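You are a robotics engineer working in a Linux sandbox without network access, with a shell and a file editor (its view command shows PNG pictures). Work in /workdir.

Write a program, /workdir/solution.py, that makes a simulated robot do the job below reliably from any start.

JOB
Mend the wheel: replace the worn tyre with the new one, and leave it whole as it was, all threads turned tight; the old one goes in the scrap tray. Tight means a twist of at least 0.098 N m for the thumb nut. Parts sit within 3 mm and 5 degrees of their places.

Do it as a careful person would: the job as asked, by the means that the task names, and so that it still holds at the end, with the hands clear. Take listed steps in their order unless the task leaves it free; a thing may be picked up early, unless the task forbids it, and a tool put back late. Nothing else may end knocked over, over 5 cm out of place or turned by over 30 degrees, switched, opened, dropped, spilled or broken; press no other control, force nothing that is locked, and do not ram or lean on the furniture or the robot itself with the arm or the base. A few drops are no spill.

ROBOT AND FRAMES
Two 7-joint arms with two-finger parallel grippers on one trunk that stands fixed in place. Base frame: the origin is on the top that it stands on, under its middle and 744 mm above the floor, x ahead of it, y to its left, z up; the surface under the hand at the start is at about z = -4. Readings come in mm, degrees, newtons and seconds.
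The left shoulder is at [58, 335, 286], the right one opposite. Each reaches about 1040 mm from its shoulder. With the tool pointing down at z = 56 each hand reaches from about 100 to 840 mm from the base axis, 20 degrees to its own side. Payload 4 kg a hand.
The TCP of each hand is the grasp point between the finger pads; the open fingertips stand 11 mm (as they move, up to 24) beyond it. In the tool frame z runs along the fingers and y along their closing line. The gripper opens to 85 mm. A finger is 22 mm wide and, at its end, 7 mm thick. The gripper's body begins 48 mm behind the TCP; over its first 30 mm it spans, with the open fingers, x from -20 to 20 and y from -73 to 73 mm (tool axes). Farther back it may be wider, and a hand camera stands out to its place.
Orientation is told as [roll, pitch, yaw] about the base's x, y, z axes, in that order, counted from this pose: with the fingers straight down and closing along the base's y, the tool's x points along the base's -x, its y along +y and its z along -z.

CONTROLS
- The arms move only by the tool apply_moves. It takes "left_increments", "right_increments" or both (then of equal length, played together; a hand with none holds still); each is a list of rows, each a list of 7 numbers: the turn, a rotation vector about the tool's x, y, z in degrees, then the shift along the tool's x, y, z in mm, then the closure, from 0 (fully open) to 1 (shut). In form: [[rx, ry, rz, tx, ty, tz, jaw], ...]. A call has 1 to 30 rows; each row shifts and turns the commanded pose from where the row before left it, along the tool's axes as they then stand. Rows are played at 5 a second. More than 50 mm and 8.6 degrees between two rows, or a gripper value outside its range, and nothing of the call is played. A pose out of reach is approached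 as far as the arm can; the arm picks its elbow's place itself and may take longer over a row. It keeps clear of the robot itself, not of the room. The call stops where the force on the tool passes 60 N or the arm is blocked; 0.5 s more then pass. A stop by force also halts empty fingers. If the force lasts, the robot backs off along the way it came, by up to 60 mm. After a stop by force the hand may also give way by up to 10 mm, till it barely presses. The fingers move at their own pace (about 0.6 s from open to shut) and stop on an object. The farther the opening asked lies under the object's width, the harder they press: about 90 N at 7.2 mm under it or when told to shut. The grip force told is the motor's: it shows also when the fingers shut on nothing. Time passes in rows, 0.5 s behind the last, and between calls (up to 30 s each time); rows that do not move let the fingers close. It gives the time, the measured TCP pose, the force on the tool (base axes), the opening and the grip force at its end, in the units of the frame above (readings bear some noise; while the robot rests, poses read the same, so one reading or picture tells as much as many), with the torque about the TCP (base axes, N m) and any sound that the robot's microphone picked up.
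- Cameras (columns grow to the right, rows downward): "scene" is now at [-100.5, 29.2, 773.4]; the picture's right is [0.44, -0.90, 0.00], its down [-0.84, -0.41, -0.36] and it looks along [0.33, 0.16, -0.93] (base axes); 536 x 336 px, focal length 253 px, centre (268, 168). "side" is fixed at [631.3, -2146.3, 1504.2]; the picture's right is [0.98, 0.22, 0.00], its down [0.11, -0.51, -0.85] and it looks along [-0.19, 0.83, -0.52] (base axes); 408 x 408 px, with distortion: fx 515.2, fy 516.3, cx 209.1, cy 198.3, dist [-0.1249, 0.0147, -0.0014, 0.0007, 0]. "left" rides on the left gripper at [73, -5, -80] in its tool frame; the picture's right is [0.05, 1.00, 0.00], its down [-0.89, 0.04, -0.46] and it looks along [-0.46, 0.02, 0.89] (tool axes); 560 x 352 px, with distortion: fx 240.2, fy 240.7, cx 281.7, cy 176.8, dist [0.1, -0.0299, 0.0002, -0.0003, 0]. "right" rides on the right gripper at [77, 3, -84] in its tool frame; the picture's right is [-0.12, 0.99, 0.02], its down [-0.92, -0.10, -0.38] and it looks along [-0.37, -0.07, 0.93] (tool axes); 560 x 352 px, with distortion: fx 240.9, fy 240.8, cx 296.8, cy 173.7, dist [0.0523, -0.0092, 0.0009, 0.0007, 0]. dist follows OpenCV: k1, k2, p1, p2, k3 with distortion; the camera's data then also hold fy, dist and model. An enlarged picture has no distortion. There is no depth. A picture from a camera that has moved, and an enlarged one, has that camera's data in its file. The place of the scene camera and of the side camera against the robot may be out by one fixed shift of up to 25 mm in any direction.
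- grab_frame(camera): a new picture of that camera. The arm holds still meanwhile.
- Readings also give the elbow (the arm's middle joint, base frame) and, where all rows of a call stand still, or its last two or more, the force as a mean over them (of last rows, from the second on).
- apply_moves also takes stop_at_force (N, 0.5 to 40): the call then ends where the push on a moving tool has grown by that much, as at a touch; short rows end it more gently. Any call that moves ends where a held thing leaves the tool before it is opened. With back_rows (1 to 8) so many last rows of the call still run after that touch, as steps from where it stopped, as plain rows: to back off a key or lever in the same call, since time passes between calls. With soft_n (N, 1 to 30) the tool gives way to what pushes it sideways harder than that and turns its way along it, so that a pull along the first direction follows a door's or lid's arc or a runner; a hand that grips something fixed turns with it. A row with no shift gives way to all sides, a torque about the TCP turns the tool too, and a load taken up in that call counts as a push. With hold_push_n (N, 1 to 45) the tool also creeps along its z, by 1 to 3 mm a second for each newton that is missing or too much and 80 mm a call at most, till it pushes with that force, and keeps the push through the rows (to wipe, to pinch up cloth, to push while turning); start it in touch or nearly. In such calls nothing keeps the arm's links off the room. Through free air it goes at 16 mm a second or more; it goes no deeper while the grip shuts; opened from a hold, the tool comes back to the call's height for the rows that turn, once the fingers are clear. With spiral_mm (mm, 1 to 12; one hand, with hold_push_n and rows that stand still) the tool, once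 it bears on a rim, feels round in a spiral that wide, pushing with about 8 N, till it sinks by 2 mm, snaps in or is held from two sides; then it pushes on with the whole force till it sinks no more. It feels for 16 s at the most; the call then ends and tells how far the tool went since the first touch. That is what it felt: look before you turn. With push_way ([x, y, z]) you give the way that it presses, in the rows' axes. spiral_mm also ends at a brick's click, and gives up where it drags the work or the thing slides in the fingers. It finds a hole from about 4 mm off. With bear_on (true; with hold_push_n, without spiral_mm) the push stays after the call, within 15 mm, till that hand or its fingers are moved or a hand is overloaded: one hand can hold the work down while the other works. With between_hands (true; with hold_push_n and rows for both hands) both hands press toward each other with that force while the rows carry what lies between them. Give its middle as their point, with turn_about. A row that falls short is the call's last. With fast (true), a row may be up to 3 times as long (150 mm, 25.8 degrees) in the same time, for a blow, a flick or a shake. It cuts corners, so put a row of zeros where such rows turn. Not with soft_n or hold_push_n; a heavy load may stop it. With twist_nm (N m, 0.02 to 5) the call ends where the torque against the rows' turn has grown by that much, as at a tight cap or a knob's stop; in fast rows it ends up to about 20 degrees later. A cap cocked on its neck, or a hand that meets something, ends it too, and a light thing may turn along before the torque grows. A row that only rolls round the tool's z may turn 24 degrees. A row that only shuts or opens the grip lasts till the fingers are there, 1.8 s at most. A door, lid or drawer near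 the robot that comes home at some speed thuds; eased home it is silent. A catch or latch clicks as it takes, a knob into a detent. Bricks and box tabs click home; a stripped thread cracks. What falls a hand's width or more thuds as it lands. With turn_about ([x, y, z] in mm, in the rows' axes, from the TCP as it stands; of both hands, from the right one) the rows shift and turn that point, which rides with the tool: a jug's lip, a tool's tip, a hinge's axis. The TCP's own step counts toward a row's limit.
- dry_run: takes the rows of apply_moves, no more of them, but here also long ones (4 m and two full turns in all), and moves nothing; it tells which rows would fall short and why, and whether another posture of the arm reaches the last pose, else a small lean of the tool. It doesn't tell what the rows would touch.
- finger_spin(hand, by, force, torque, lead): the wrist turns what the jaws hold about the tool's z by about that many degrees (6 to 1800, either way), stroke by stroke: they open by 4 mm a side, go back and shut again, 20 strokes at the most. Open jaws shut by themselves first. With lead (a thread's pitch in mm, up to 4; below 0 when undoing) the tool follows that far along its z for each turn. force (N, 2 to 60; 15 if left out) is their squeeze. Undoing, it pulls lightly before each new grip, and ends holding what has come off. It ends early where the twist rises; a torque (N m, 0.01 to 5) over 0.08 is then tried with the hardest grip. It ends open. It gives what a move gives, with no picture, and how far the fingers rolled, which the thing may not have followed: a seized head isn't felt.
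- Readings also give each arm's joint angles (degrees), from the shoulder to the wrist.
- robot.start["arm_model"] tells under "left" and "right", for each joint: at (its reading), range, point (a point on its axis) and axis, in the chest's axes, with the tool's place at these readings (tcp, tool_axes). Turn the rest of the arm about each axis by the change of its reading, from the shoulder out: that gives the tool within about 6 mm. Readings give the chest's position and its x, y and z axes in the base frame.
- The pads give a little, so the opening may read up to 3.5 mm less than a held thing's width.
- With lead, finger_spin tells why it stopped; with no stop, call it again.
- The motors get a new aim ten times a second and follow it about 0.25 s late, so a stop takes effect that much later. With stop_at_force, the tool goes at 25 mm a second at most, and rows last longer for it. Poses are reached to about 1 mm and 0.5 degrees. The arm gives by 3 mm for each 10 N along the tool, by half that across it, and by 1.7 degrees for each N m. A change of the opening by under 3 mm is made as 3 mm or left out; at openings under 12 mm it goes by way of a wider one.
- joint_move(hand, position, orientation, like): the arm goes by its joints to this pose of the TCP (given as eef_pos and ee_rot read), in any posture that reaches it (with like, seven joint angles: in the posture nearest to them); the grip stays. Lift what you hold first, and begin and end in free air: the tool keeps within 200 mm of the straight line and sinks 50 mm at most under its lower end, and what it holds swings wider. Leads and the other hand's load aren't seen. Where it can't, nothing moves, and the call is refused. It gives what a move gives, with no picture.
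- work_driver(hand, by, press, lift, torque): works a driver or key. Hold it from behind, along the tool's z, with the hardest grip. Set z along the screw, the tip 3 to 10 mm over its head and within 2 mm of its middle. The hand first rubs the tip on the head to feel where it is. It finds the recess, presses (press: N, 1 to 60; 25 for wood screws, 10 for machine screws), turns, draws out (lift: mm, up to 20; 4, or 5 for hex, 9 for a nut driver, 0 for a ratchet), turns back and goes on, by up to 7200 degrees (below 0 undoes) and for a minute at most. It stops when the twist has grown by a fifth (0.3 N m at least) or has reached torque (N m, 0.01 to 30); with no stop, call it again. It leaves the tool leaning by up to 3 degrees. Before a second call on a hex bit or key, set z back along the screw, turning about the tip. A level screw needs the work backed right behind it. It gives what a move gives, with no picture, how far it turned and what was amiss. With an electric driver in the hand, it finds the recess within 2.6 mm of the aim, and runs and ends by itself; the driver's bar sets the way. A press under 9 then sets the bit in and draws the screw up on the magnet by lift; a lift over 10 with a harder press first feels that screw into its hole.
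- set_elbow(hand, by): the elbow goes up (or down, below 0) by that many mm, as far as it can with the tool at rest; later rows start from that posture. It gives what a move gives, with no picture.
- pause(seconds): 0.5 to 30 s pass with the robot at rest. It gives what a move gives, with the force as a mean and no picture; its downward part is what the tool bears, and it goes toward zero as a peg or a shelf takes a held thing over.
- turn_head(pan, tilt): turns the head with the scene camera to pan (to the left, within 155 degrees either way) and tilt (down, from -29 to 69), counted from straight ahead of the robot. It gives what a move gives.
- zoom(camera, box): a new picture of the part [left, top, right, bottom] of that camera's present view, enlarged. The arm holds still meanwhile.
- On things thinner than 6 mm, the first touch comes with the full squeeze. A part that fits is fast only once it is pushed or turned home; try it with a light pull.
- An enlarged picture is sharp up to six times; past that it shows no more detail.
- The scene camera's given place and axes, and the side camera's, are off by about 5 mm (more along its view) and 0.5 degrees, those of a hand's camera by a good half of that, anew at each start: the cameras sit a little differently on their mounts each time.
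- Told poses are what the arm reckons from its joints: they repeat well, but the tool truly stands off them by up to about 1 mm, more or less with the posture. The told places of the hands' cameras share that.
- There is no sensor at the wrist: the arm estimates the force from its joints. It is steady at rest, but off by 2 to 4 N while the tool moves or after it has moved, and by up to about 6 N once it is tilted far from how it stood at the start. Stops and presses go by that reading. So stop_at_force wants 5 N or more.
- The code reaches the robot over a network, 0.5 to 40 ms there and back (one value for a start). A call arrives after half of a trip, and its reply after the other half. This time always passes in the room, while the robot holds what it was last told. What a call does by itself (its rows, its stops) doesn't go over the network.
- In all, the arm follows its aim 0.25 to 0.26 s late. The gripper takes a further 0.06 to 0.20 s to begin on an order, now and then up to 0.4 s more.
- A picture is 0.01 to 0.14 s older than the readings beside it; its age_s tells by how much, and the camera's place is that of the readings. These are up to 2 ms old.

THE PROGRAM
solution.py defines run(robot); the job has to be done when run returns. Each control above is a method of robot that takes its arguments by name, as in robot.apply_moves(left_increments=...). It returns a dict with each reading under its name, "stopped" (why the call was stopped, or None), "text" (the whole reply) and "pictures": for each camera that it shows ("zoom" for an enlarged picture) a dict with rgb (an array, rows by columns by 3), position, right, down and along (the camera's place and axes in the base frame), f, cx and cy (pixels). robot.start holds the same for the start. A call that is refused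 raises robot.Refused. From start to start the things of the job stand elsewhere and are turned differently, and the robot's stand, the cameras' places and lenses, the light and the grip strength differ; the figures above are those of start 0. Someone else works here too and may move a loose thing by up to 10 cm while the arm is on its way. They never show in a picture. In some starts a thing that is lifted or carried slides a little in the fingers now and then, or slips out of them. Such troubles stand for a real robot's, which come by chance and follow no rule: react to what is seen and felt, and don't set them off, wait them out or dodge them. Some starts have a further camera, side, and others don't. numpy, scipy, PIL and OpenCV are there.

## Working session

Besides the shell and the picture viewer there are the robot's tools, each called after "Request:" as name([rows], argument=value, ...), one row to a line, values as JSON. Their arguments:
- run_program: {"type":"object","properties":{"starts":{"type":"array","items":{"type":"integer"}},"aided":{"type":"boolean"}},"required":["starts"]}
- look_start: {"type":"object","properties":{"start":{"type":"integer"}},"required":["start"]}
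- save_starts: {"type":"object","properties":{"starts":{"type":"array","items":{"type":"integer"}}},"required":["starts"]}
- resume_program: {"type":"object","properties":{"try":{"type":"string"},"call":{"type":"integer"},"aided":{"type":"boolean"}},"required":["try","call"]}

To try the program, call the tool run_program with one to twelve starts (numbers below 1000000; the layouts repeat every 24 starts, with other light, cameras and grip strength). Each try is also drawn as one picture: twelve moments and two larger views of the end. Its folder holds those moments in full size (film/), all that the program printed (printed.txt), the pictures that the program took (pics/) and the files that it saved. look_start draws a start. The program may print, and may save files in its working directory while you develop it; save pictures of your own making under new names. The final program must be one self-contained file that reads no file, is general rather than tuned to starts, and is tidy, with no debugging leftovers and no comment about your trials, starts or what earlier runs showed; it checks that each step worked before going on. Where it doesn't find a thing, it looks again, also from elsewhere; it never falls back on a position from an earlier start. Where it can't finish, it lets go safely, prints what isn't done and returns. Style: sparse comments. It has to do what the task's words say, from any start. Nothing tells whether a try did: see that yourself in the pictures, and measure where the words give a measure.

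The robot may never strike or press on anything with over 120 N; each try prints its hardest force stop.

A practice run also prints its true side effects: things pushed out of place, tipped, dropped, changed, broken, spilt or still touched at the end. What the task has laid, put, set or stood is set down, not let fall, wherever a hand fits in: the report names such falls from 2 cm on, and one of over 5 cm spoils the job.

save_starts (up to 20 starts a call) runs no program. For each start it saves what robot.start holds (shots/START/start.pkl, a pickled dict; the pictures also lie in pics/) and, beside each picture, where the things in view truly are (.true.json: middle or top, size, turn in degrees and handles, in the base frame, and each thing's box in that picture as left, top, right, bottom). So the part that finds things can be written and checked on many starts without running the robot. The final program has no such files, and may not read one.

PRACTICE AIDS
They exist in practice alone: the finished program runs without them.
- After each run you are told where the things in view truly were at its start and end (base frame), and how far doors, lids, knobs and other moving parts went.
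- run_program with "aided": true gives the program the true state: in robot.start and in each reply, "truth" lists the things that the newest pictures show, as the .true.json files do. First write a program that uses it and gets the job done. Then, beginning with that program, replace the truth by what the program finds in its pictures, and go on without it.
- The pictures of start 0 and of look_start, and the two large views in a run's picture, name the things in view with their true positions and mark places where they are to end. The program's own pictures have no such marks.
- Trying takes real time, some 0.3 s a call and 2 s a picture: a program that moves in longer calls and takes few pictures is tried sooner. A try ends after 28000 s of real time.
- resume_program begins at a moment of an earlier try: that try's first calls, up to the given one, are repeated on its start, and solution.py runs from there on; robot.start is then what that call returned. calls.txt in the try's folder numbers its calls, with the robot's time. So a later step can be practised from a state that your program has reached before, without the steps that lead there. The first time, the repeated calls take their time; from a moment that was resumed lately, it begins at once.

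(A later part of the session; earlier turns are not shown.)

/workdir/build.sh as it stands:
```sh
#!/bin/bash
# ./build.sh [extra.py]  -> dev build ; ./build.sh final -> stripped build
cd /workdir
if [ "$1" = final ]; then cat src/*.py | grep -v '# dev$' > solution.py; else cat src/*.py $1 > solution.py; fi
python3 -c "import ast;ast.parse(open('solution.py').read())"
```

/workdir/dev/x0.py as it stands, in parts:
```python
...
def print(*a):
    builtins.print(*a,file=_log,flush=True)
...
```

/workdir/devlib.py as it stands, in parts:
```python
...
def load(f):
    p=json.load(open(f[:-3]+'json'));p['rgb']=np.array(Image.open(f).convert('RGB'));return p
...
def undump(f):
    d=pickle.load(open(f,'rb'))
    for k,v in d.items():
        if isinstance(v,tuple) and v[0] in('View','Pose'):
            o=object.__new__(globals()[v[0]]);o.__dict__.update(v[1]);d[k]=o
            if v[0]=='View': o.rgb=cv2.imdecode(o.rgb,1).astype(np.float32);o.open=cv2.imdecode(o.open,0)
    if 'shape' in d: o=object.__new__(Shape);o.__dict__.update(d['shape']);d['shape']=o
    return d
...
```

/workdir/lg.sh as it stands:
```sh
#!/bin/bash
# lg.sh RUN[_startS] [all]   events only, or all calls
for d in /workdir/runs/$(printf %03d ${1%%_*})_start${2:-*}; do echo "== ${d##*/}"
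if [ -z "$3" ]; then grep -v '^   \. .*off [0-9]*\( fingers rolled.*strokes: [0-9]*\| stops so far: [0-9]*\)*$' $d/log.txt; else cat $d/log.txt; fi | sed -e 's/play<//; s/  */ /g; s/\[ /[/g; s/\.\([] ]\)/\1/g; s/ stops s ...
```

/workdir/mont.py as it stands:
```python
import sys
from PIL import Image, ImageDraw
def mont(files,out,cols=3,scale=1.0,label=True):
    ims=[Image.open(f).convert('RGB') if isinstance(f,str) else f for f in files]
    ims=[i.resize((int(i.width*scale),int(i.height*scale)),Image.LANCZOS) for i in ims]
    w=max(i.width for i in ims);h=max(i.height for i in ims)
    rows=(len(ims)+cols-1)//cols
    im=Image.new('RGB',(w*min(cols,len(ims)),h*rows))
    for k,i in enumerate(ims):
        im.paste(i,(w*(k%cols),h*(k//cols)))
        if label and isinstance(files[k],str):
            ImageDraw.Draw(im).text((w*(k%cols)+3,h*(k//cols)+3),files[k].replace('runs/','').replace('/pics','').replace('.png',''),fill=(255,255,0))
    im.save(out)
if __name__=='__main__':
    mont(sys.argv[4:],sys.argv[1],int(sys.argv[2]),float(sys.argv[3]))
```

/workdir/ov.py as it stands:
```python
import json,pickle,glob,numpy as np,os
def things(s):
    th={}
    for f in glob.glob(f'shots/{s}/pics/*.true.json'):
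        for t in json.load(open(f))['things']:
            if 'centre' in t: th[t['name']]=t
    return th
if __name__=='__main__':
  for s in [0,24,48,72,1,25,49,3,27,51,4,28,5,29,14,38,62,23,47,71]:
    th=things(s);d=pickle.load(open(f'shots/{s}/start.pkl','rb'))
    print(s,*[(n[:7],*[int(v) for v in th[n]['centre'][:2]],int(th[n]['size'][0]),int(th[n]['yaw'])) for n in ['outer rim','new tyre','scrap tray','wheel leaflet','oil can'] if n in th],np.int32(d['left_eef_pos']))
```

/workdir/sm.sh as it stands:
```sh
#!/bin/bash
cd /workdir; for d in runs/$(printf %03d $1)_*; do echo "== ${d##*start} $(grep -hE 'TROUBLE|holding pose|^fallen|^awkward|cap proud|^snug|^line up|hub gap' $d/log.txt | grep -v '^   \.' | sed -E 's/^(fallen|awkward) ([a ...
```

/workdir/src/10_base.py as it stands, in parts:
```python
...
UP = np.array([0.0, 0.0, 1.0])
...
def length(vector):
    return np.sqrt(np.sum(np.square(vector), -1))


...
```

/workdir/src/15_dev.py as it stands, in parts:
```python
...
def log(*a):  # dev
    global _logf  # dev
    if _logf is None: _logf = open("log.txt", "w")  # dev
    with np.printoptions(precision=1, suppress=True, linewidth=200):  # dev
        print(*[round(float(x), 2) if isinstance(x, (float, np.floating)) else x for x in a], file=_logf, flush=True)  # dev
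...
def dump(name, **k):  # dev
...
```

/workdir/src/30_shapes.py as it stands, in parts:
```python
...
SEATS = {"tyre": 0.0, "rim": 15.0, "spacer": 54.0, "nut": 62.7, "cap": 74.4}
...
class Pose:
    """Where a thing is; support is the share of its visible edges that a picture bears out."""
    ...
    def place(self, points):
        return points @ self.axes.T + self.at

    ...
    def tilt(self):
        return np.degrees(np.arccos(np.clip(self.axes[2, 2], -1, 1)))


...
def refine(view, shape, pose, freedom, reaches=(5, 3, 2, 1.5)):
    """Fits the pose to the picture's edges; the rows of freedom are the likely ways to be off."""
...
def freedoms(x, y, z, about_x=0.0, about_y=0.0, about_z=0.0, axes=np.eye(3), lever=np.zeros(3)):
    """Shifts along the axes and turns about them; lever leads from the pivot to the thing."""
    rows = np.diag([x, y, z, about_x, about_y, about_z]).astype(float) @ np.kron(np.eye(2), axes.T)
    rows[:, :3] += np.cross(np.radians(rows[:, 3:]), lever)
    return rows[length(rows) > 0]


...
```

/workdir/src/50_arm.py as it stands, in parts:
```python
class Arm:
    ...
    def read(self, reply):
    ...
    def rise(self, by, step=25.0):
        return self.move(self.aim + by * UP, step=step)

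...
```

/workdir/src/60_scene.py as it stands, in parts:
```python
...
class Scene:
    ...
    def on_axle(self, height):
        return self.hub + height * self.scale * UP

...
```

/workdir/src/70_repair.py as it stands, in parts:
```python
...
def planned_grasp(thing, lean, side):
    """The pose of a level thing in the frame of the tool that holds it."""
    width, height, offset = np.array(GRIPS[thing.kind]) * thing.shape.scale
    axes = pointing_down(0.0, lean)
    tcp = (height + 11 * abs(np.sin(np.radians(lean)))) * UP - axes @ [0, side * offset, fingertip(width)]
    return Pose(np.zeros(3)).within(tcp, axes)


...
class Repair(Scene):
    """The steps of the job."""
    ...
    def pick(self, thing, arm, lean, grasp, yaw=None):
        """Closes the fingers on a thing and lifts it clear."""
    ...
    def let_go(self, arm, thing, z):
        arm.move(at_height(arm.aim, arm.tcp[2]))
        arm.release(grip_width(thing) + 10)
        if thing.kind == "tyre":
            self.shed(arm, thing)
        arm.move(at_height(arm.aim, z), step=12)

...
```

```bash
cd /workdir && ./sm.sh 58
```

```text
== 5021 gap 0.05;holding pose 7.74 [ 257.2 -280.1 65.1] 300.0 -21.0;gap 1.05;line up 0.28;snug True 1.0 -62.0 50.2;cap proud -0.25 snap; 62.86 69.63 62.77  pop snap 
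== 5032 !rim slipped out of the fingers;gap 1.01;line up 0.08;snug True 0.8 142.0 37.0;!axle cap is not in its seat;awkward;!axle cap is no longer where it was;fallen;awkward;!axle cap is no longer where it was;fallen;awkward;!axle cap is no longer where it was;fallen;awkward;fallen;awkward;fallen;awkward;fallen;awkward;fallen;awkward;fallen;awkward;fallen;cap proud 0.01 snap; 63.12 71.21 62.97  pop snap 
== 5039 gap 0.96;line up -0.12;snug True 0.8 67.0 33.3;cap proud 1.0 snap; 63.36 71.37 62.97  pop snap 
== 6000 gap 1.01;line up -0.24;snug True 0.4 -42.0 78.8;cap proud -0.22 snap; 64.03 71.85 63.28  pop pop snap 
== 6001 gap 1.33;line up 0.14;snug True 0.1 169.0 52.2;cap proud -0.14 snap; 62.84 71.4 62.86  pop snap 
== 6002 gap 1.1;line up -0.15;snug True 0.1 -77.0 42.7;cap proud -0.11 snap; 62.91 71.06 63.04  pop snap 
== 6003 !axle cap does not come off;gap 1.11;line up 3.79;snug True 3.6 -67.0 54.7;cap proud -0.23 pop; 63.16 69.0 62.89  pop 
== 6004 gap 0.85;!tyre slipped out of the fingers;fallen;awkward;!worn tyre is no longer where it was;fallen;awkward;!tyre slipped out of the fingers;fallen;line up -0.08;snug True 0.0 -15.0 49.7;cap proud 0.08 snap; 62.84 70.74 62.89  pop snap 
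== 6005 !axle cap does not come off;gap 1.19;line up -0.13;snug True 1.6 52.0 55.6;cap proud -0.04 snap; 62.82 69.94 63.15  pop snap 
== 6006 gap 1.23;line up 0.13;snug True 1.4 150.0 36.8;cap proud -0.15 snap; 63.06 70.34 63.09  pop snap 
== 6007 gap 1.18;line up 0.33;!thumb nut is no longer where it was;snug True -0.1 136.0 47.6;cap proud 0.1 snap; 63.04 69.31 63.05  pop snap 
== 6008 gap 1.03;line up -0.33;snug True 2.5 -17.0 32.5;cap proud -0.05 snap; 62.8 70.26 62.82  pop snap 
```

```bash
cd /workdir && W=190 ./lg.sh 58 5032 | sed -n '/STEP refit the axle cap/,$p' | grep -v '^route\|^travel\|^stance\|^viewpoint' | head -120
```

```text
STEP refit the axle cap call 485 real 997
spot axle cap [292.1 122.8 -8.4] 0.93 ERR[1.1 -0.2 -0.3] tilt 0.0/0
hold axle cap right 0.0 [0 0 26.7] True
grasp axle cap [-3.2 0.2 -0 ] 0.92 [-3.3 0.3 -0 ] 0.94 ERR[-1.9 0.9 -4.7] tilt 0.0/0
mount axle cap [0.3 0.8 -0.1]
TROUBLE the axle cap is not in its seat
spot axle cap [218 58.3 -8.4] 0.56 ERR[-7 -126.7 -63.3] tilt 0.0/148
awkward axle cap -51.99 right -22.0 [6.4 -0 34.2] [-0.4 0 -0.9] 225.0
hold axle cap right -22.0 [6.4 -0 34.2] False
TROUBLE the axle cap is no longer where it was
spot axle cap none
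fallen axle cap [235.2 -22.3 28.1] 0.89 [232.8 -24.4 28.7] 0.81 ERR[12.8 -213.5 -30.3] tilt 65.0/148
fallen axle cap [242.8 -32.2 35.5] 0.86 [238.4 -39.2 33.1] 0.8 ERR[8.5 -220.1 -32 ] tilt 115.7/148
fallen axle cap [216.5 53.8 34.1] 0.72 [205.2 58.2 27.2] 0.63 ERR[-21.3 -133.1 -31.9] tilt 65.9/148
fallen axle cap [214.3 53.2 30.8] 0.72 [205.5 58.3 27.5] 0.63 ERR[-21.1 -133 -31.7] tilt 66.3/148
awkward axle cap 13.23 left -22.0 [-5.7 0.1 24.5] [0.7 -0 -0.7] 140.0
hold axle cap left -22.0 [-5.7 0.1 24.5] False
TROUBLE the axle cap is no longer where it was
fallen axle cap [188 -55.2 31.2] 0.76 [187.3 -54.7 30.5] 0.59 ERR[-38.1 -246.8 -32.1] tilt 94.9/148
fallen axle cap [236.7 -11.5 30.3] 0.73 [250 -3.6 29 ] 0.63 ERR[31.6 -185.9 -32.9] tilt 89.5/148
fallen axle cap [162.5 -56.4 29.3] 0.71 [137.3 -46.8 32.7] 0.71 ERR[-83 -227.1 -31.8] tilt 110.6/148
fallen axle cap [234 3.6 30.5] 0.7 [248.1 -1.3 29 ] 0.65 ERR[29.5 -183.3 -33.4] tilt 93.3/148
spot axle cap [259.5 190.7 -8.4] 0.9 ERR[39.4 1.6 -67.4] tilt 65.0/148
fallen axle cap [227.3 183 66.4] 0.86 [227 183.3 66 ] 0.9 ERR[-3.7 -4.1 0.5] tilt 119.7/148
fallen axle cap [226.4 183 65.4] 0.81 [226.9 183.3 66 ] 0.88 ERR[-3.9 -4.2 0.6] tilt 118.2/148
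fallen axle cap [173.4 72.1 23.5] 0.79 [164.5 67.6 21.7] 0.63 ERR[-64.1 -111.3 -40.6] tilt 91.9/148
fallen axle cap [249.9 251 58.6] 0.78 [214.8 216.1 73 ] 0.75 ERR[-7.5 37.6 10.4] tilt 94.7/148
awkward axle cap -77.37 right 12.0 [-6.5 4 19.8] [0.6 -0.5 0.6] 350.0
hold axle cap right 12.0 [-6.5 4 19.8] False
  570 r 1222.1 call<raise_elbow<follow [224.1 179.4 117.3] -10 F [0 0.9 0.4] op 37.2 0.0 right OOR: row 1
TROUBLE the axle cap is no longer where it was
fallen axle cap [229.1 182 65.4] 0.95 [227.8 182.2 68.1] 0.89 ERR[0.2 -0.1 -0 ] tilt 148.8/148
fallen axle cap [227.7 182.2 69 ] 0.91 [227.7 182.3 68.1] 0.88 ERR[0.2 0 0.1] tilt 148.4/148
fallen axle cap [227.1 182.2 70.1] 0.86 [227.7 182.3 68.1] 0.87 ERR[0.2 0.1 0.1] tilt 148.2/148
fallen axle cap [225.9 183.6 68 ] 0.8 [227.8 182.3 68 ] 0.87 ERR[0.2 -0.1 -0 ] tilt 148.6/148
awkward axle cap -18.97 right 0.0 [-4.3 -0.1 11.2] [0.5 0 0.9] 315.0
hold axle cap right 0.0 [-4.3 -0.1 11.2] False
grasp axle cap [-0.7 -0.9 -0.6] 0.37 [3.4 -0 2.9] 0.53 ERR[-0.2 1.5 -1.3] tilt 117.7/142
  606 r 1266.3 move<probe [281.2 332.5 17.3] -38 F [-0.7 1.3 0.9] op 18.9 49.8 @18: TOUCH
  607 r 1268.0 move<probe [281.3 332.4 17.3] -38 F [-0.5 1.9 -0.2] op 18.9 49.5 @6: TOUCH
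set down axle cap [-0.1 -0.4 0.7] False
fallen axle cap [262.8 344.8 5.9] 1.0 [263.3 346.4 5.8] 1.02 ERR[1.3 -0.6 -0.3] tilt 180.0/180
fallen axle cap [263 344.8 4.8] 0.99 [263.3 346.4 5.8] 1.03 ERR[1.3 -0.6 -0.3] tilt 179.8/180
fallen axle cap [262.9 344.9 4.6] 0.96 [263.2 346.4 5.9] 0.94 ERR[1.2 -0.6 -0.2] tilt 179.5/180
fallen axle cap [262.6 344.7 5.6] 0.95 [263.3 346.4 5.8] 1.01 ERR[1.3 -0.6 -0.3] tilt 180.0/180
awkward axle cap -23.63 right 0.0 [-0 -0 11.2] [0 0 1] 255.0
hold axle cap right 0.0 [-0 -0 11.2] False
grasp axle cap [-0.9 0.1 0.4] 0.69 [0 0 -0] 0.81 ERR[-0.1 -0.1 -0.5] tilt 154.5/154
  638 r 1313.4 move<probe [279 348.2 16.4] 120 F [-1 0.9 0.2] op 18.9 49.6 @17: TOUCH
  639 r 1315.0 move<probe [279.1 348.2 16.4] 120 F [-1.5 0.7 0.5] op 18.9 49.5 @5: TOUCH
set down axle cap [0.3 -0 2.4] False
fallen axle cap [267.9 368.6 4.9] 1.0 [268.1 368.3 5.8] 0.88 ERR[1.1 -0.7 -0.3] tilt 180.0/180
fallen axle cap [267.7 369.1 3.9] 1.0 [268.2 368.3 5.8] 0.89 ERR[1.2 -0.7 -0.3] tilt 180.0/180
fallen axle cap [268 368.2 5.9] 0.99 [268.3 368.3 5.8] 0.86 ERR[1.3 -0.7 -0.3] tilt 180.0/180
fallen axle cap [267.7 367.9 5.7] 0.96 [268.1 368.3 5.8] 0.89 ERR[1.1 -0.7 -0.3] tilt 180.0/180
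awkward axle cap -27.47 right -12.0 [-1 0 13.5] [0.2 -0 1 ] 90.0
hold axle cap right -12.0 [-1 0 13.5] False
  654 r 1337.8 call<raise_elbow<follow [268.2 364.5 111.7] 90 F [0.3 0.9 -0.1] op 37.6 0.1 right OOR: row 1
  668 r 1359.7 call<raise_elbow<follow [287.3 296.6 100.9] -36 F [-0.8 0.6 -0.5] op 18.9 50.2 right OOR: row 1
grasp axle cap [-1.1 -0 0.1] 0.75 [-0.7 -0 -0.6] 0.78 ERR[-0.1 0.2 0.3] tilt 127.5/128
  673 r 1366.7 move<probe [280.2 334.4 18.4] -37 F [-0.2 -0.1 0 ] op 18.9 50.2 @18: TOUCH
  674 r 1368.5 move<probe [280.4 334.3 18.4] -37 F [-0.7 -0.6 -0.3] op 18.9 50.4 @6: TOUCH
set down axle cap [0.9 0.1 1.1] False
fallen axle cap [259.6 350.8 5.2] 0.99 [259.8 350.7 5.8] 0.98 ERR[0.8 -0.3 -0.3] tilt 180.0/180
fallen axle cap [259.3 350.9 5.7] 0.99 [259.8 350.7 5.8] 0.98 ERR[0.8 -0.3 -0.3] tilt 180.0/180
fallen axle cap [259.9 350.6 3.7] 0.97 [259.7 350.7 5.8] 0.99 ERR[0.7 -0.3 -0.3] tilt 180.0/180
fallen axle cap [258.7 350.9 7.9] 0.92 [259.8 350.7 5.8] 0.96 ERR[0.8 -0.3 -0.3] tilt 180.0/180
awkward axle cap -23.83 right 0.0 [-0 0 11.2] [0 -0 1] 205.0
hold axle cap right 0.0 [-0 0 11.2] False
grasp axle cap [-1.5 0 0.7] 0.72 [-0.8 -0 0.4] 0.79 ERR[-0 0.6 -1.4] tilt 155.2/155
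  704 r 1412.2 move<probe [279.1 347.9 16.6] 122 F [-0.9 0.4 1.3] op 18.9 49.5 @16: TOUCH
  705 r 1413.8 move<probe [279.2 347.6 16.6] 123 F [-1.5 -0.1 1.7] op 18.9 49.9 @6: TOUCH
set down axle cap [0 -0.7 3.1] False
fallen axle cap [270.9 353.2 7.4] 0.9 [270.7 353.2 6.6] 0.96 ERR[1.5 -0.3 0.3] tilt 138.3/134
fallen axle cap [270.5 353.5 6.6] 0.89 [270.7 353.2 6.5] 0.94 ERR[1.5 -0.2 0.2] tilt 138.3/134
fallen axle cap [270.3 354.8 2.8] 0.87 [270.6 353.2 6.5] 0.94 ERR[1.5 -0.2 0.2] tilt 137.9/134
fallen axle cap [270.6 353.9 6.7] 0.85 [270.7 353.3 6.4] 0.92 ERR[1.6 -0.1 0.1] tilt 138.1/134
awkward axle cap -11.61 right 12.0 [-4.2 -0.1 11.6] [0.5 0 0.9] 285.0
hold axle cap right 12.0 [-4.2 -0.1 11.6] False
  736 r 1454.8 call<raise_elbow<follow [277 336.4 31.2] -37 F [0 0.9 -0.8] op 18.9 49.8 right OOR: row 1
grasp axle cap [0 -0 0] 0.74 [0 -0 0] 0.75 ERR[0.8 -0.1 -0.1] tilt 107.9/106
  740 r 1460.3 move<probe [276.8 336.3 17.5] -37 F [-0.1 0.2 1 ] op 18.9 49.0 @17: TOUCH
  741 r 1462.0 move<probe [276.9 336.1 17.5] -37 F [0.1 -0.2 0.9] op 18.9 49.4 @5: TOUCH
set down axle cap [0.1 -0.2 1.8] False
fallen axle cap [278.4 335.2 0.4] 0.96 [278.7 334.4 1.2] 0.94 ERR[1.1 -0.1 0.1] tilt 91.0/90
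fallen axle cap [278.2 335.2 0.1] 0.95 [278.6 334.4 1.4] 0.95 ERR[1 -0.2 0.3] tilt 91.0/90
fallen axle cap [277.7 335.1 2.2] 0.94 [278.5 334.4 1.3] 0.94 ERR[1 -0.1 0.2] tilt 90.8/90
fallen axle cap [268.6 342.5 0.9] 0.77 [278.5 334.6 1.2] 0.93 ERR[1 -0 0.1] tilt 90.6/90
awkward axle cap 3.11 right 0.0 [-8.3 0.2 18.2] [1 -0 0] 320.0
hold axle cap right 0.0 [-8.3 0.2 18.2] False
grasp axle cap [0.8 0.1 0.6] 0.98 [0.8 0.1 0.7] 0.98 ERR[0.4 1 -0.6] tilt 50.4/50
  772 r 1503.5 move<probe [279.6 333.9 18.3] -40 F [-0.6 0.8 0 ] op 18.9 49.6 @19: TOUCH
  773 r 1505.3 move<probe [279.5 333.8 18.3] -40 F [-0.9 0.8 -0.6] op 18.9 49.5 @6: TOUCH
set down axle cap [0.6 -0.3 -0.4] False
fallen axle cap [278.8 334.1 -7.1] 0.99 [278.9 334.3 -8.4] 1.07 ERR[0.9 -0.7 -0.3] tilt 0.0/0
fallen axle cap [279.2 334.1 -9.1] 0.99 [278.8 334.4 -8.4] 1.06 ERR[0.8 -0.6 -0.3] tilt 0.0/0
fallen axle cap [279.2 334.3 -8.1] 0.99 [278.9 334.3 -8.4] 1.07 ERR[0.9 -0.7 -0.3] tilt 0.0/0
fallen axle cap [278.1 333.8 -5 ] 0.98 [278.9 334.3 -8.4] 1.07 ERR[0.9 -0.7 -0.3] tilt 0.0/0
hold axle cap right 0.0 [0 0 26.7] True
grasp axle cap [0.6 0 -0 ] 0.93 [0.6 0.1 -0 ] 0.93 ERR[1 -0.2 -0.4] tilt 0.0/0
mount axle cap [-0.3 0.3 -2.5]
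STEP press the axle cap home call 807 real 1489
  816 r 1555.6 move<probe [195.1 204.7 134.9] 18 F [1.2 0.5 -0.4] op 0.0 54.4 @20: TOUCH
  817 r 1557.4 move<probe [195.1 204.9 134.9] 18 F [0.6 -0.1 -0.1] op 0.0 55.0 @6: TOUCH
  819 r 1560.8 move<touch [194.8 205.1 133.4] 18 F [0.4 -7 21 ] op 0.0 55.2 heard: snap
cap proud 0.01 snap
```

```bash
cd /workdir && W=210 ./lg.sh 58 6003 all | sed -n '/STEP pull off/,/STEP undo/p' | grep -v '^route\|^travel' | grep -i 'draw_off\|TROUBLE\|heard\|60' | head -20;  W=210 ./lg.sh 58 6003 all | sed -n '/STEP refit the axle cap/,$p' | tail -32
```

```text
  77 r 124.3 move<draw_off [118.7 191.3 128.5] 145 F [3 14.2 -37.4] op 18.9 56.8
TROUBLE the axle cap does not come off
  91 r 139.3 call<draw_off<pick [118.5 191 128.2] 145 F [0.6 -0.1 0.2] op 18.9 56.7
  92 r 143.8 move<draw_off [118.4 191.1 168.6] 145 F [1.4 -1.6 1.1] op 18.9 57.2 heard: pop
  106 r 160.2 jaws<release [220.1 107.3 25.1] 145 F [1.5 -0.2 0.9] op 29.7 0.0
  483 r 1027.4 move<settle [119.3 189.9 141.6] 145 F [1.5 0.6 0.8] op 18.9 56.5
  484 r 1028.1 settle<thread_on [118.5 190.8 141.6] 145 F [1.6 0.8 1 ] op 18.9 56.8
  485 r 1028.9 settle<thread_on [120.2 190.6 140.3] 145 F [1.3 0.6 1 ] op 18.9 57.0
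  486 r 1029.6 settle<thread_on [119.8 190.7 142 ] 145 F [0.9 0.2 0.7] op 18.9 57.0
  487 r 1030.3 settle<thread_on [118.5 191.4 142.2] 145 F [1.6 0.9 0.9] op 18.9 56.4
  488 r 1032.7 move<probe [118.5 190.6 129.8] 145 F [1.8 0.3 3.7] op 18.9 56.4
  489 r 1033.4 move<probe [118.5 190.7 129.8] 145 F [1.6 -0.1 5.3] op 18.9 55.9
  490 r 1035.0 move<thread_on [118.6 191.6 129.7] 145 F [1.2 -4.4 17.6] op 18.9 56.9
mount axle cap [-0.6 1 -2.9]
  491 r 1035.7 move<let_go [118.3 191.1 129.8] 145 F [2.6 0 2.6] op 18.9 56.7
  492 r 1036.6 jaws<release [118.1 190.9 129.4] 145 F [2.1 -0.2 2.4] op 29.7 0.1
  493 r 1037.6 move<let_go [118.3 190.3 151 ] 145 F [0.8 0.6 2.4] op 29.7 0.1
STEP press the axle cap home call 494 real 986
  495 r 1038.7 jaws<touch [118.3 190.2 150.6] 145 F [0.7 0.8 2.3] op 0.0 39.9
route right [118 191 160 145 0] [118 191 160 145 0] [118 191 160 145 0]
  496 r 1039.4 move [118.8 191.6 160 ] 145 F [1.2 -0.6 0.5] op 0.0 40.6
  497 r 1040.2 move<settle [118.6 191 157.3] 145 F [1.1 -0.5 1.2] op 0.0 40.0
  498 r 1040.9 settle<touch [118.8 191.2 158.3] 145 F [0.8 -0.6 1.3] op 0.0 40.1
  499 r 1045.4 move<probe [118.9 191.3 141.3] 145 F [0.8 0.9 1.9] op 0.0 47.4 @20: TOUCH
  500 r 1047.2 move<probe [118.8 191.2 141.3] 145 F [1.5 0.6 1.3] op 0.0 46.5 @6: TOUCH
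  501 r 1048.9 move<touch [118.9 191.4 141.1] 145 F [1.9 -2.5 12.7] op 0.0 47.0
  502 r 1050.6 move<touch [119.1 191.5 140.9] 145 F [1.4 -7.1 24.8] op 0.0 46.9
  503 r 1052.4 move<touch [119.4 191.8 140.3] 145 F [1.1 -10.4 34.8] op 0.0 47.0
  504 r 1053.7 move<touch [118.3 191.4 139.8] 145 F [1.8 0.8 0.6] op 0.0 46.8, the hardest at 60 N @3: the force on the tool passed its limit at 60 N (the readings are from after the stop); the commanded pose i
  505 r 1055.5 move<touch [118.3 191.6 139.7] 145 F [1.3 -3.5 12.6] op 0.0 46.8, the hardest at 60 N
  506 r 1057.2 move<touch [118.3 191.6 139.6] 145 F [0.7 -8.3 24.8] op 0.0 47.1, the hardest at 60 N
  507 r 1058.5 move<touch [118.3 191.6 139.8] 145 F [1.7 -1.2 6.1] op 0.0 46.8, the hardest at 60 N
  508 r 1059.3 move<touch [119 191 154.9] 145 F [0.9 1.2 3.1] op 0.0 40.3, the hardest at 60 N
cap proud -0.23 pop
route right [118 191 156 145 0] [417 -460 156 160 0] [417 -460 344 160 0]
  509 r 1064.2 move [418.6 -458.4 153.3] 160 F [2.6 -2.2 2.2] op 0.0 40.4, the hardest at 60 N
  510 r 1066.5 move [419.4 -460.1 341.7] 160 F [0.7 -0.4 -0.3] op 0.0 40.5, the hardest at 60 N
```

```bash
cd /workdir && grep '^   \. 504 ' runs/058_start6003/log.txt | cut -c1-900; W=330 ./lg.sh 58 5032 all | sed -n '/STEP refit the axle cap/,/TROUBLE/p' | tail -24; ls runs/058_start5032 | grep 'axle_cap' | head -8; for d in runs/05[58]_* runs/04[2348]_*; do grep -h '^mount axle cap' $d/log.txt; done | sed 's/.*\[//; s/\]//' | awk '{print $3}' | sort -n | tr '\n' ' '
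```

```text
   . 504 r 1053.7 play<move<touch [118.3 191.4 139.8] 145 F [1.8 0.8 0.6] op 0.0 46.8 q [  90   38   10   85   -7   58 -112] off 21 stops so far: 1, the hardest at 60 N stopped in row 3 (right hand): the force on the tool passed its limit at 60 N (the readings are from after the stop); the commanded pose is now the measured one
  491 r 1096.3 move [293.2 122.4 39.8] 155 F [-0.4 0.8 -0.5] op 37.2 0.0
  493 r 1097.1 move<pick [292.3 123.3 40.2] 155 F [0.4 2.5 0.3] op 37.2 0.1
  494 r 1098.7 move<probe [291.7 123.5 18.2] 155 F [-0.4 -0.2 -0.3] op 37.2 0.0
  495 r 1099.4 move<settle [291.8 123.6 18.6] 155 F [-0.3 -0.2 -0.3] op 37.2 0.0
  496 r 1101.0 jaws<clasp [291.8 123.7 18.6] 155 F [-0.3 -0.3 -0.2] op 18.9 19.2
  497 r 1101.8 jaws<clasp [291.8 123.7 18.7] 155 F [-0.4 -0.3 -0.2] op 18.9 50.2
  498 r 1102.5 jaws<clasp [291.8 123.7 18.7] 155 F [-0.4 -0.3 -0.2] op 18.9 49.8
  499 r 1104.0 move<probe [292 122.9 44 ] 155 F [-1.2 0.7 -0.6] op 18.9 50.9
route right [292 123 143 155 0] [196 205 143 155 0] [196 205 143 155 0]
  500 r 1105.3 move [291.6 123.3 143.4] 155 F [-2.9 0.7 -0.8] op 18.9 50.1
  501 r 1106.9 move [195.8 205 142.9] 155 F [-0.4 0.4 -0.5] op 18.9 49.7
grasp axle cap [-3.2 0.2 -0 ] 0.92 [-3.3 0.3 -0 ] 0.94 ERR[-1.9 0.9 -4.7] tilt 0.0/0
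  503 r 1107.8 move<thread_on [198.4 203.9 143.1] 155 F [-0.9 1.5 0.6] op 18.9 49.5
  504 r 1108.5 move<settle [199.2 203 134.9] 155 F [-0.8 1.4 -0.7] op 18.9 49.9
  505 r 1109.2 settle<thread_on [198.4 203.7 133.8] 155 F [-1.6 0.6 -0.7] op 18.9 50.0
  506 r 1110.0 settle<thread_on [198.8 203 134.9] 155 F [-1.7 -0.1 -1.5] op 18.9 50.1
  507 r 1112.3 move<probe [199 203.4 125.7] 155 F [-0.1 -1.4 5.8] op 18.9 49.3
  508 r 1113.0 move<probe [199.1 203.7 125.7] 155 F [-0.5 -2.5 9 ] op 18.9 49.8
  509 r 1114.5 move<thread_on [199 204.1 125.6] 155 F [-1 -4.1 19.6] op 18.9 49.6
mount axle cap [0.3 0.8 -0.1]
  510 r 1115.3 move<let_go [199.2 203.5 125.7] 155 F [-1 0.6 1.7] op 18.9 49.3
  511 r 1116.2 jaws<release [198 202.9 124.6] 155 F [-2.4 0.6 -0.7] op 29.2 0.0
  512 r 1117.1 move<let_go [198.7 203 143.9] 155 F [-0.5 1.1 -1.5] op 29.2 0.0
TROUBLE the axle cap is not in its seat
d0083_grasp_axle_cap.pkl
d0502_grasp_axle_cap.pkl
d0530_fallen_axle_cap.pkl
d0531_lodge_axle_cap.pkl
d0532_lodge_axle_cap.pkl
d0533_lodge_axle_cap.pkl
d0534_lodge_axle_cap.pkl
d0545_fallen_axle_cap.pkl
-4.3 -4.3 -4. -3.8 -3.7 -3.7 -3.7 -3.7 -3.6 -3.6 -3.5 -3.5 -3.5 -3.5 -3.5 -3.4 -3.4 -3.4 -3.4 -3.3 -3.3 -3.3 -3.3 -3.3 -3.2 -3.2 -3.1 -3. -3. -2.9 -2.9 -2.8 -2.8 -2.8 -2.7 -2.6 -2.6 -2.6 -2.6 -2.5 -2.5 -2.5 -2.5 -2.5 -2.4 -2.4 -2.3 -2.3 -2.3 -2.3 -2.3 -2.2 -2.2 -2.2 -2.2 -2.2 -2.1 -2.1 -2. -1.9 -0.7 -0.1 1.7 
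```

```bash
cd /workdir && python3 - <<'E'
import glob,re,numpy as np
num=r'\[([^\]]*)\]'
for f in sorted(glob.glob('runs/0[3-5]*/log.txt')):
    for l in open(f):
        if l.startswith('grasp ') and 'ERR' in l:
            v=[np.array(x.split(),float) for x in re.findall(num,l)]
            if np.linalg.norm(v[0])>2 or np.linalg.norm(v[1])>2 and 'tyre' not in l or abs(v[2][2])>2.0:
                if 'tyre' not in l: print(f[5:18],re.sub(' +',' ',l.strip())[6:])
E
```

```text
035_start26/l thumb nut [-2. -0.3 0. ] 0.89 [-2. -0.3 0. ] 0.85 ERR[-0.2 -1.4 -1. ] tilt 0.8/0
042_start2017 thumb nut [-0.9 0.5 0. ] 0.82 [-1. 0.5 0. ] 0.8 ERR[ 0.3 -0.6 -2.2] tilt 0.0/0
042_start2020 spacer [-0.7 -0. -0. ] 0.85 [-0.8 0. -0. ] 0.86 ERR[ 0.5 0.5 -2.4] tilt 0.0/0
042_start2021 thumb nut [-2.3 -0.1 0. ] 0.91 [-2.4 -0.2 0. ] 0.89 ERR[-1.3 -0.1 -3.2] tilt 0.6/1
042_start2025 thumb nut [-2.3 0.5 0. ] 0.72 [-2.4 0.5 0. ] 0.78 ERR[ 2. -0.1 -1.9] tilt 0.5/0
042_start2026 axle cap [-0.1 -2.1 -0. ] 0.82 [-0.3 -2. -0. ] 0.85 ERR[-0. 2.1 0.4] tilt 0.9/0
042_start2026 thumb nut [-0.5 -2. -0. ] 0.76 [-0.5 -1.8 -0. ] 0.81 ERR[-1.6 -0.6 -0.7] tilt 0.8/0
042_start2026 spacer [ 0.2 -2.1 0. ] 0.91 [ 0.2 -2.1 0. ] 0.96 ERR[-2.2 -2.3 0.8] tilt 0.9/0
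042_start2026 spacer [ 0.4 -2.2 0. ] 0.82 [ 0.3 -2.1 0.1] 0.83 ERR[-3.6 -0.9 1.2] tilt 1.0/1
042_start2026 thumb nut [-0.4 -2. -0. ] 0.82 [-0.4 -1.9 -0. ] 0.79 ERR[-2.9 -1.4 2. ] tilt 0.3/0
042_start2026 axle cap [-0.2 -2.2 -0. ] 0.85 [-0.3 -2.2 -0. ] 0.83 ERR[0.8 0.7 2.1] tilt 0.1/0
043_start2032 thumb nut [-1.3 -0.5 -0. ] 0.82 [-1.4 -0.5 -0. ] 0.73 ERR[-1.1 -2. -2.2] tilt 0.0/0
043_start2033 thumb nut [-2.5 0.1 0. ] 0.67 [-2.5 0.1 0. ] 0.73 ERR[ 0.7 -0.5 1.2] tilt 0.9/0
043_start2033 outer rim [-0.4 0.3 0. ] 0.84 [-0.4 0.4 0. ] 0.85 ERR[-3.5 -1.8 -2.1] tilt 0.6/0
043_start2033 outer rim [ 0.3 -0.1 -0. ] 0.83 [ 0.3 -0.1 -0. ] 0.88 ERR[-2.8 -1.5 -2.4] tilt 2.4/2
043_start2033 outer rim [-0.1 -0.2 -0. ] 0.87 [-0.1 -0.1 -0. ] 0.86 ERR[-3.2 -2.1 -2.1] tilt 2.8/2
043_start2033 outer rim [ 0.1 -0.1 0. ] 0.73 [0.7 0.1 0. ] 0.84 ERR[-3.2 -1.7 -2.7] tilt 1.2/2
043_start2033 outer rim [-0.9 0.3 0. ] 0.87 [-1. 0.3 0. ] 0.82 ERR[-2.9 -1.2 -2.2] tilt 0.4/0
043_start2033 spacer [-1.4 0.1 -0. ] 0.78 [-1.7 0.3 -0.1] 0.93 ERR[ 1.5 -4.4 -3.9] tilt 1.6/0
043_start2033 thumb nut [-1.2 0.2 0. ] 0.68 [-1.3 0.3 0. ] 0.7 ERR[ 2. -3.4 -2.3] tilt 0.7/0
043_start2033 axle cap [-0. 0.1 0. ] 0.93 [-0. 0.2 0. ] 0.93 ERR[-2.4 -3.9 -2.2] tilt 0.0/0
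044_start2026 outer rim [ 0.6 -0.1 0. ] 0.79 [ 0.6 -0.1 0. ] 0.81 ERR[-1.1 1.6 2.2] tilt 1.0/0
044_start2029 thumb nut [-0.9 -0.2 0. ] 0.78 [-1. -0.1 0. ] 0.76 ERR[-2.6 -0.4 -2.9] tilt 0.0/0
044_start2033 axle cap [-0.3 0.1 0. ] 0.39 [-2.5 0.2 0. ] 0.96 ERR[-0.9 -1.1 -1. ] tilt 4.5/5
047_start3001 outer rim [2. 0. 2.7] 0.78 [1.6 0. 2.9] 0.93 ERR[2.2 0.7 4.2] tilt 1.4/1
047_start3001 outer rim [-1. -0.1 -0. ] 0.76 [-0.2 -0.3 0. ] 0.83 ERR[0.9 0.3 4. ] tilt 1.0/1
047_start3001 outer rim [-0.5 -0. -0. ] 0.79 [-0.2 -0.3 0.1] 0.86 ERR[0.2 0.5 4.5] tilt 1.3/1
047_start3001 outer rim [-0.4 -0. -0. ] 0.78 [-0.2 -0.2 0.2] 0.8 ERR[-0.4 -0.2 4.2] tilt 1.8/1
048_start3008 thumb nut [-2.7 0. -0.3] 0.71 [-2.3 -0.2 -1. ] 0.77 ERR[ 2.5 1.3 -3.7] tilt 0.0/0
048_start3011 thumb nut [ 2.1 -0.2 0. ] 0.87 [ 2.2 -0.1 0. ] 0.83 ERR[ 0.3 -1.2 1.7] tilt 0.0/0
048_start3012 outer rim [ 2. 0.3 -0. ] 0.85 [ 2.1 0.4 -0. ] 0.85 ERR[ 0.2 -0.7 -0.1] tilt 0.6/0
054_start2033 axle cap [-1.5 0.2 -0. ] 0.92 [-1.4 0.2 -0. ] 0.9 ERR[-2.5 -3.5 -2.1] tilt 0.8/0
055_start3017 axle cap [ 1.8 -0.3 0. ] 0.94 [ 1. -0.3 0.6] 0.94 ERR[2.5 0.7 2.3] tilt 0.2/1
055_start3019 thumb nut [-1. -0.3 -0. ] 0.92 [-1.1 -0.3 -0. ] 0.94 ERR[-0. 0.3 -2.1] tilt 0.0/0
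055_start3020 thumb nut [-1.9 -0.1 -0. ] 0.91 [-1.9 -0.2 -0. ] 0.91 ERR[ 0.8 3. -2.6] tilt 0.0/0
058_start5032 thumb nut [-2.4 0.2 -0. ] 0.72 [-2.5 0.3 -0. ] 0.8 ERR[-0.9 -3.6 -4.4] tilt 0.0/0
058_start5032 axle cap [-3.2 0.2 -0. ] 0.92 [-3.3 0.3 -0. ] 0.94 ERR[-1.9 0.9 -4.7] tilt 0.0/0
058_start5032 axle cap [-0.7 -0.9 -0.6] 0.37 [ 3.4 -0. 2.9] 0.53 ERR[-0.2 1.5 -1.3] tilt 117.7/142
058_start5039 thumb nut [-2.5 0.2 -0. ] 0.95 [-2.6 0.1 -0. ] 0.87 ERR[-1.8 -1.7 -3.3] tilt 0.3/0
058_start6000 thumb nut [ 1.9 -0. 0. ] 0.26 [-2.7 0.1 -3.4] 0.74 ERR[-0.7 -2.1 -3.1] tilt 0.9/0
```

```bash
cd /workdir && cat exp.sh; tail -4 runs/058_start6003/calls.txt; cat > dev/dep.py <<'E'
from devlib import *
from multiprocessing import Pool
def one(f):
    d=undump(f)
    if 'prior' not in d: return
    sh=d['shape'];v=d['view'];seen=d['seen'];name={'cap':'axle cap','nut':'thumb nut','spacer':'axle spacer'}[sh.kind]
    t=d['truth'].get(name);call=int(os.path.basename(f)[1:5])
    if not t or t['call']<call-1 or seen.support<0.5 or seen.tilt()>10: return
    ray=(seen.at-v.eye)/length(seen.at-v.eye)
    ways=np.vstack([freedoms(1,1,0,0.5,0.5),[*(8*ray),0,0,0]])
    s=max((refine(v,sh,Pose(seen.at+k*ray,seen.axes),ways,(3,2,1.5,1.5)) for k in (-4,0,4,8)),key=lambda p:p.support)
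    z=lambda p:p.place(UP*sh.height/2)[2]-t['centre'][2]
    return f.split('/')[1],call,sh.kind,'grasp' in f,z(seen),z(s),s.support
fs=sorted(f for k in ('axle_cap','thumb_nut','spacer') for w in ('grasp','examine') for r in ('042','048','055','058') for f in glob.glob(f'runs/{r}*/d*_{w}_{k}.pkl'))
with Pool(2) as p: R=[r for r in p.map(one,fs) if r]
pickle.dump(R,open('/tmp/dep.pkl','wb'))
for k in ('cap','nut','spacer'):
    for g in (False,True):
        A=np.array([r[4:] for r in R if r[2]==k and r[3]==g])
        print(k,'grasp' if g else 'examine',len(A),'kept',np.percentile(A[:,0],[0,5,50,95,100]),'free',np.percentile(A[:,1],[0,5,25,50,75,95,100]))
for r in R:
    if r[3] and abs(r[4])>2: print(r[:3],np.round(r[4:],2))
E
python3 dev/dep.py
```

```text
#!/bin/bash
cd /workdir; f=runs/$1/state$(printf %02d $2).pkl.gz; (echo "RESUME = '$(base64 -w0 $f)'"; cat $3) > /tmp/resume.py; ./build.sh /tmp/resume.py; python3 -c "import gzip,pickle;print('call',pickle.load(gzip.open('$f'))[1])"
507 1058.5 s apply_moves
508 1059.3 s apply_moves
509 1064.2 s apply_moves
510 1066.5 s apply_moves
cap examine 118 kept [-1.64 -1.01  0.25  3.15  3.67] free [-2.53 -1.79 -1.14 -0.69 -0.18  0.53  1.06]
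cap grasp 94 kept [-4.72 -1.45 -0.29  0.59  2.32] free [-2.46 -1.94 -1.36 -0.77 -0.42  0.25  0.47]
nut examine 71 kept [-2.33 -1.78 -0.52  0.77  1.48] free [-1.93 -1.77 -1.09 -0.65 -0.27  0.35  0.66]
nut grasp 95 kept [-4.36 -2.76 -0.55  1.34  2.02] free [-2.63 -1.69 -1.21 -0.82 -0.46  0.19  0.65]
spacer examine 105 kept [-1.88 -0.85 -0.13  0.96  2.11] free [-2.41 -1.77 -1.12 -0.65 -0.1   0.52  1.14]
spacer grasp 94 kept [-2.4  -1.22 -0.19  0.74  1.34] free [-3.31 -2.84 -2.29 -1.74 -1.2  -0.4   0.3 ]
('042_start2017', 167, 'nut') [-2.21 -0.94  0.84]
('042_start2020', 324, 'spacer') [-2.4  -1.93  0.85]
('042_start2021', 149, 'nut') [-3.23 -0.68  0.89]
('042_start2026', 379, 'nut') [ 2.02 -1.4   0.77]
('042_start2026', 484, 'cap') [ 2.06 -1.12  0.82]
('048_start3008', 364, 'nut') [-3.68  0.46  0.76]
('055_start3017', 79, 'cap') [ 2.32 -1.93  0.95]
('055_start3019', 178, 'nut') [-2.1  -1.01  0.92]
('055_start3020', 174, 'nut') [-2.61 -1.34  0.91]
('058_start5032', 388, 'nut') [-4.36 -0.56  0.77]
('058_start5032', 502, 'cap') [-4.72 -1.37  0.94]
('058_start5039', 169, 'nut') [-3.29 -1.5   0.91]
('058_start6000', 156, 'nut') [-3.12  0.65  0.74]
```

```bash
cd /workdir && python3 - <<'E'
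import pickle,numpy as np
np.set_printoptions(precision=1,suppress=True,linewidth=200)
R=pickle.load(open('/tmp/dep.pkl','rb'))
for k in ('cap','nut','spacer'):
    A=np.array([r[4:] for r in R if r[2]==k and r[3]])
    d=np.sort(A[:,1]-A[:,0]);print(k,np.median(d).round(2),d[:10],d[-12:])
E
sed -n '/def check_grasp/,/def probe/p' src/70_repair.py
cat > dev/x.py <<'E'

Repair.__init__ = lambda self, robot: None
def _steps(self):
    def pull():
        arm = self.fitter
        for a in self.arms:
            a.read(self.robot.start); a.aim, a.aim_axes = a.tcp, a.axes
        self.cap.pose = Pose(self.on_axle(SEATS["cap"]))
        def off(arm, thing):
            for k in range(6):
                arm.rise(2, 2)
                print("pull", arm.tcp.round(1), arm.force, arm.sound, flush=True)
        self.draw_off = off
        arm.sound = ""
        self.pick(self.cap, arm, 0.0, planned_grasp(self.cap, 0, 1))
        self.let_go(arm, self.cap, arm.tcp[2] + 30)
    return [("pull", pull)] * 13
Repair.steps = _steps
E
./exp.sh 058_start6003 12 dev/x.py
```

```text
cap -0.44 [-4.3 -3.2 -2.1 -1.7 -1.7 -1.6 -1.6 -1.6 -1.5 -1.4] [0.4 0.4 0.4 0.4 0.5 0.6 0.7 0.9 1.2 1.2 1.2 3.3]
nut -0.47 [-3.4 -2.9 -2.9 -2.3 -2.2 -2.1 -2.  -1.8 -1.7 -1.7] [0.9 1.  1.1 1.2 1.3 1.3 1.8 2.2 2.5 3.8 3.8 4.1]
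spacer -1.52 [-4.2 -3.4 -3.3 -3.2 -2.8 -2.7 -2.7 -2.7 -2.5 -2.5] [-0.4 -0.3 -0.3 -0.2 -0.2 -0.2 -0.1 -0.   0.1  0.1  0.5  0.9]
    def check_grasp(self, arm, thing):
        """Sees how the thing sits in the fingers now."""
        view = arm.look(surroundings(thing.shape, arm.grasp.carried_by(arm.tcp, arm.axes), 14))
        pose = arm.grasp.carried_by(view.tcp, view.tool)
        lever = pose.at - view.tcp - (fingertip(arm.opening) - 6) * view.tool[:, 2]
        twist, droop = 2.0 * (thing is self.rim), 7 if thing.kind == "tyre" else 4
        steady = sight(view, thing.shape, pose, freedoms(0.6, 0.6, 0, 0.2, 0.2, twist, view.tool), 400)
        shifted = sight(view, thing.shape, pose, freedoms(3, 1, 4, droop, 7, twist, view.tool, lever), 6000)
        seen = shifted if shifted.support > steady.support + 0.15 else steady
        log("grasp", thing.name, view.tool.T @ (steady.at - pose.at), steady.support, view.tool.T @ (shifted.at - pose.at), shifted.support, off(thing, seen))  # dev
        keep("grasp", view, thing, pose, seen)  # dev
        if seen.support > 0.45:
            arm.grasp = seen.within(view.tcp, view.tool)
            if thing.kind != "tyre":  # the fingers centre it
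                arm.grasp.at[1] -= arm.grasp.place(GRIPS[thing.kind][1] * UP)[1]
        return seen.support > 0.45

    def probe(self, arm, z, force=9.0, step=3.0):
call 494
```

Request:
resume_program(try="058_start6003", call=510, aided=true)

```text
start 6003: the program ran to its end; ended at 1096 s after 23 calls; force stops 1, the hardest at 60 N; side effects: none; picture: runs/059_start6003/film.png
truly, at the start (base frame, mm): new tyre middle [161.0, -18.0, 11.0], turned -60.0 degrees; outer rim middle [118.0, 191.0, 60.0], turned 94.0 degrees; reflector ring middle [118.0, 191.0, 65.0], turned 94.0 degrees; thumb nut middle [118.0, 191.0, 97.0], turned -176.0 degrees; axle cap middle [118.0, 191.0, 109.0], turned 94.0 degrees; worn tyre middle [118.0, 191.0, 44.0], turned 94.0 degrees
truly, at the end (base frame, mm): new tyre middle [118.0, 191.0, 44.0], turned -60.0 degrees; outer rim middle [118.0, 191.0, 60.0], turned 34.0 degrees; reflector ring middle [118.0, 191.0, 65.0], turned 35.0 degrees; flanged bush middle [118.0, 191.0, 75.0], turned 34.0 degrees; axle spacer middle [118.0, 192.0, 86.0], turned 94.0 degrees; thumb nut middle [118.0, 191.0, 96.0], turned -71.0 degrees; axle cap middle [118.0, 191.0, 110.0], turned 88.0 degrees; worn tyre middle [110.0, 577.0, 15.0], turned 107.0 degrees; scrap tray middle [111.0, 574.0, 11.0], turned 89.0 degrees
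pull [118.6 191.4 130.1] [0.7 0.3 2.3] 
pull [118.6 191.6 132.7] [0.8 0.3 1.2] 
pull [118.9 191.7 134.7] [0.5 1.  0.4] 
pull [118.7 191.7 136.7] [1.3 0.3 0.6] 
pull [118.5 191.8 138.8] [1.2 1.  0.7] 
pull [118.7 191.4 141.3] [1.5 0.8 0.6] 
The wheel is mended and the worn tyre is in the scrap tray.
```

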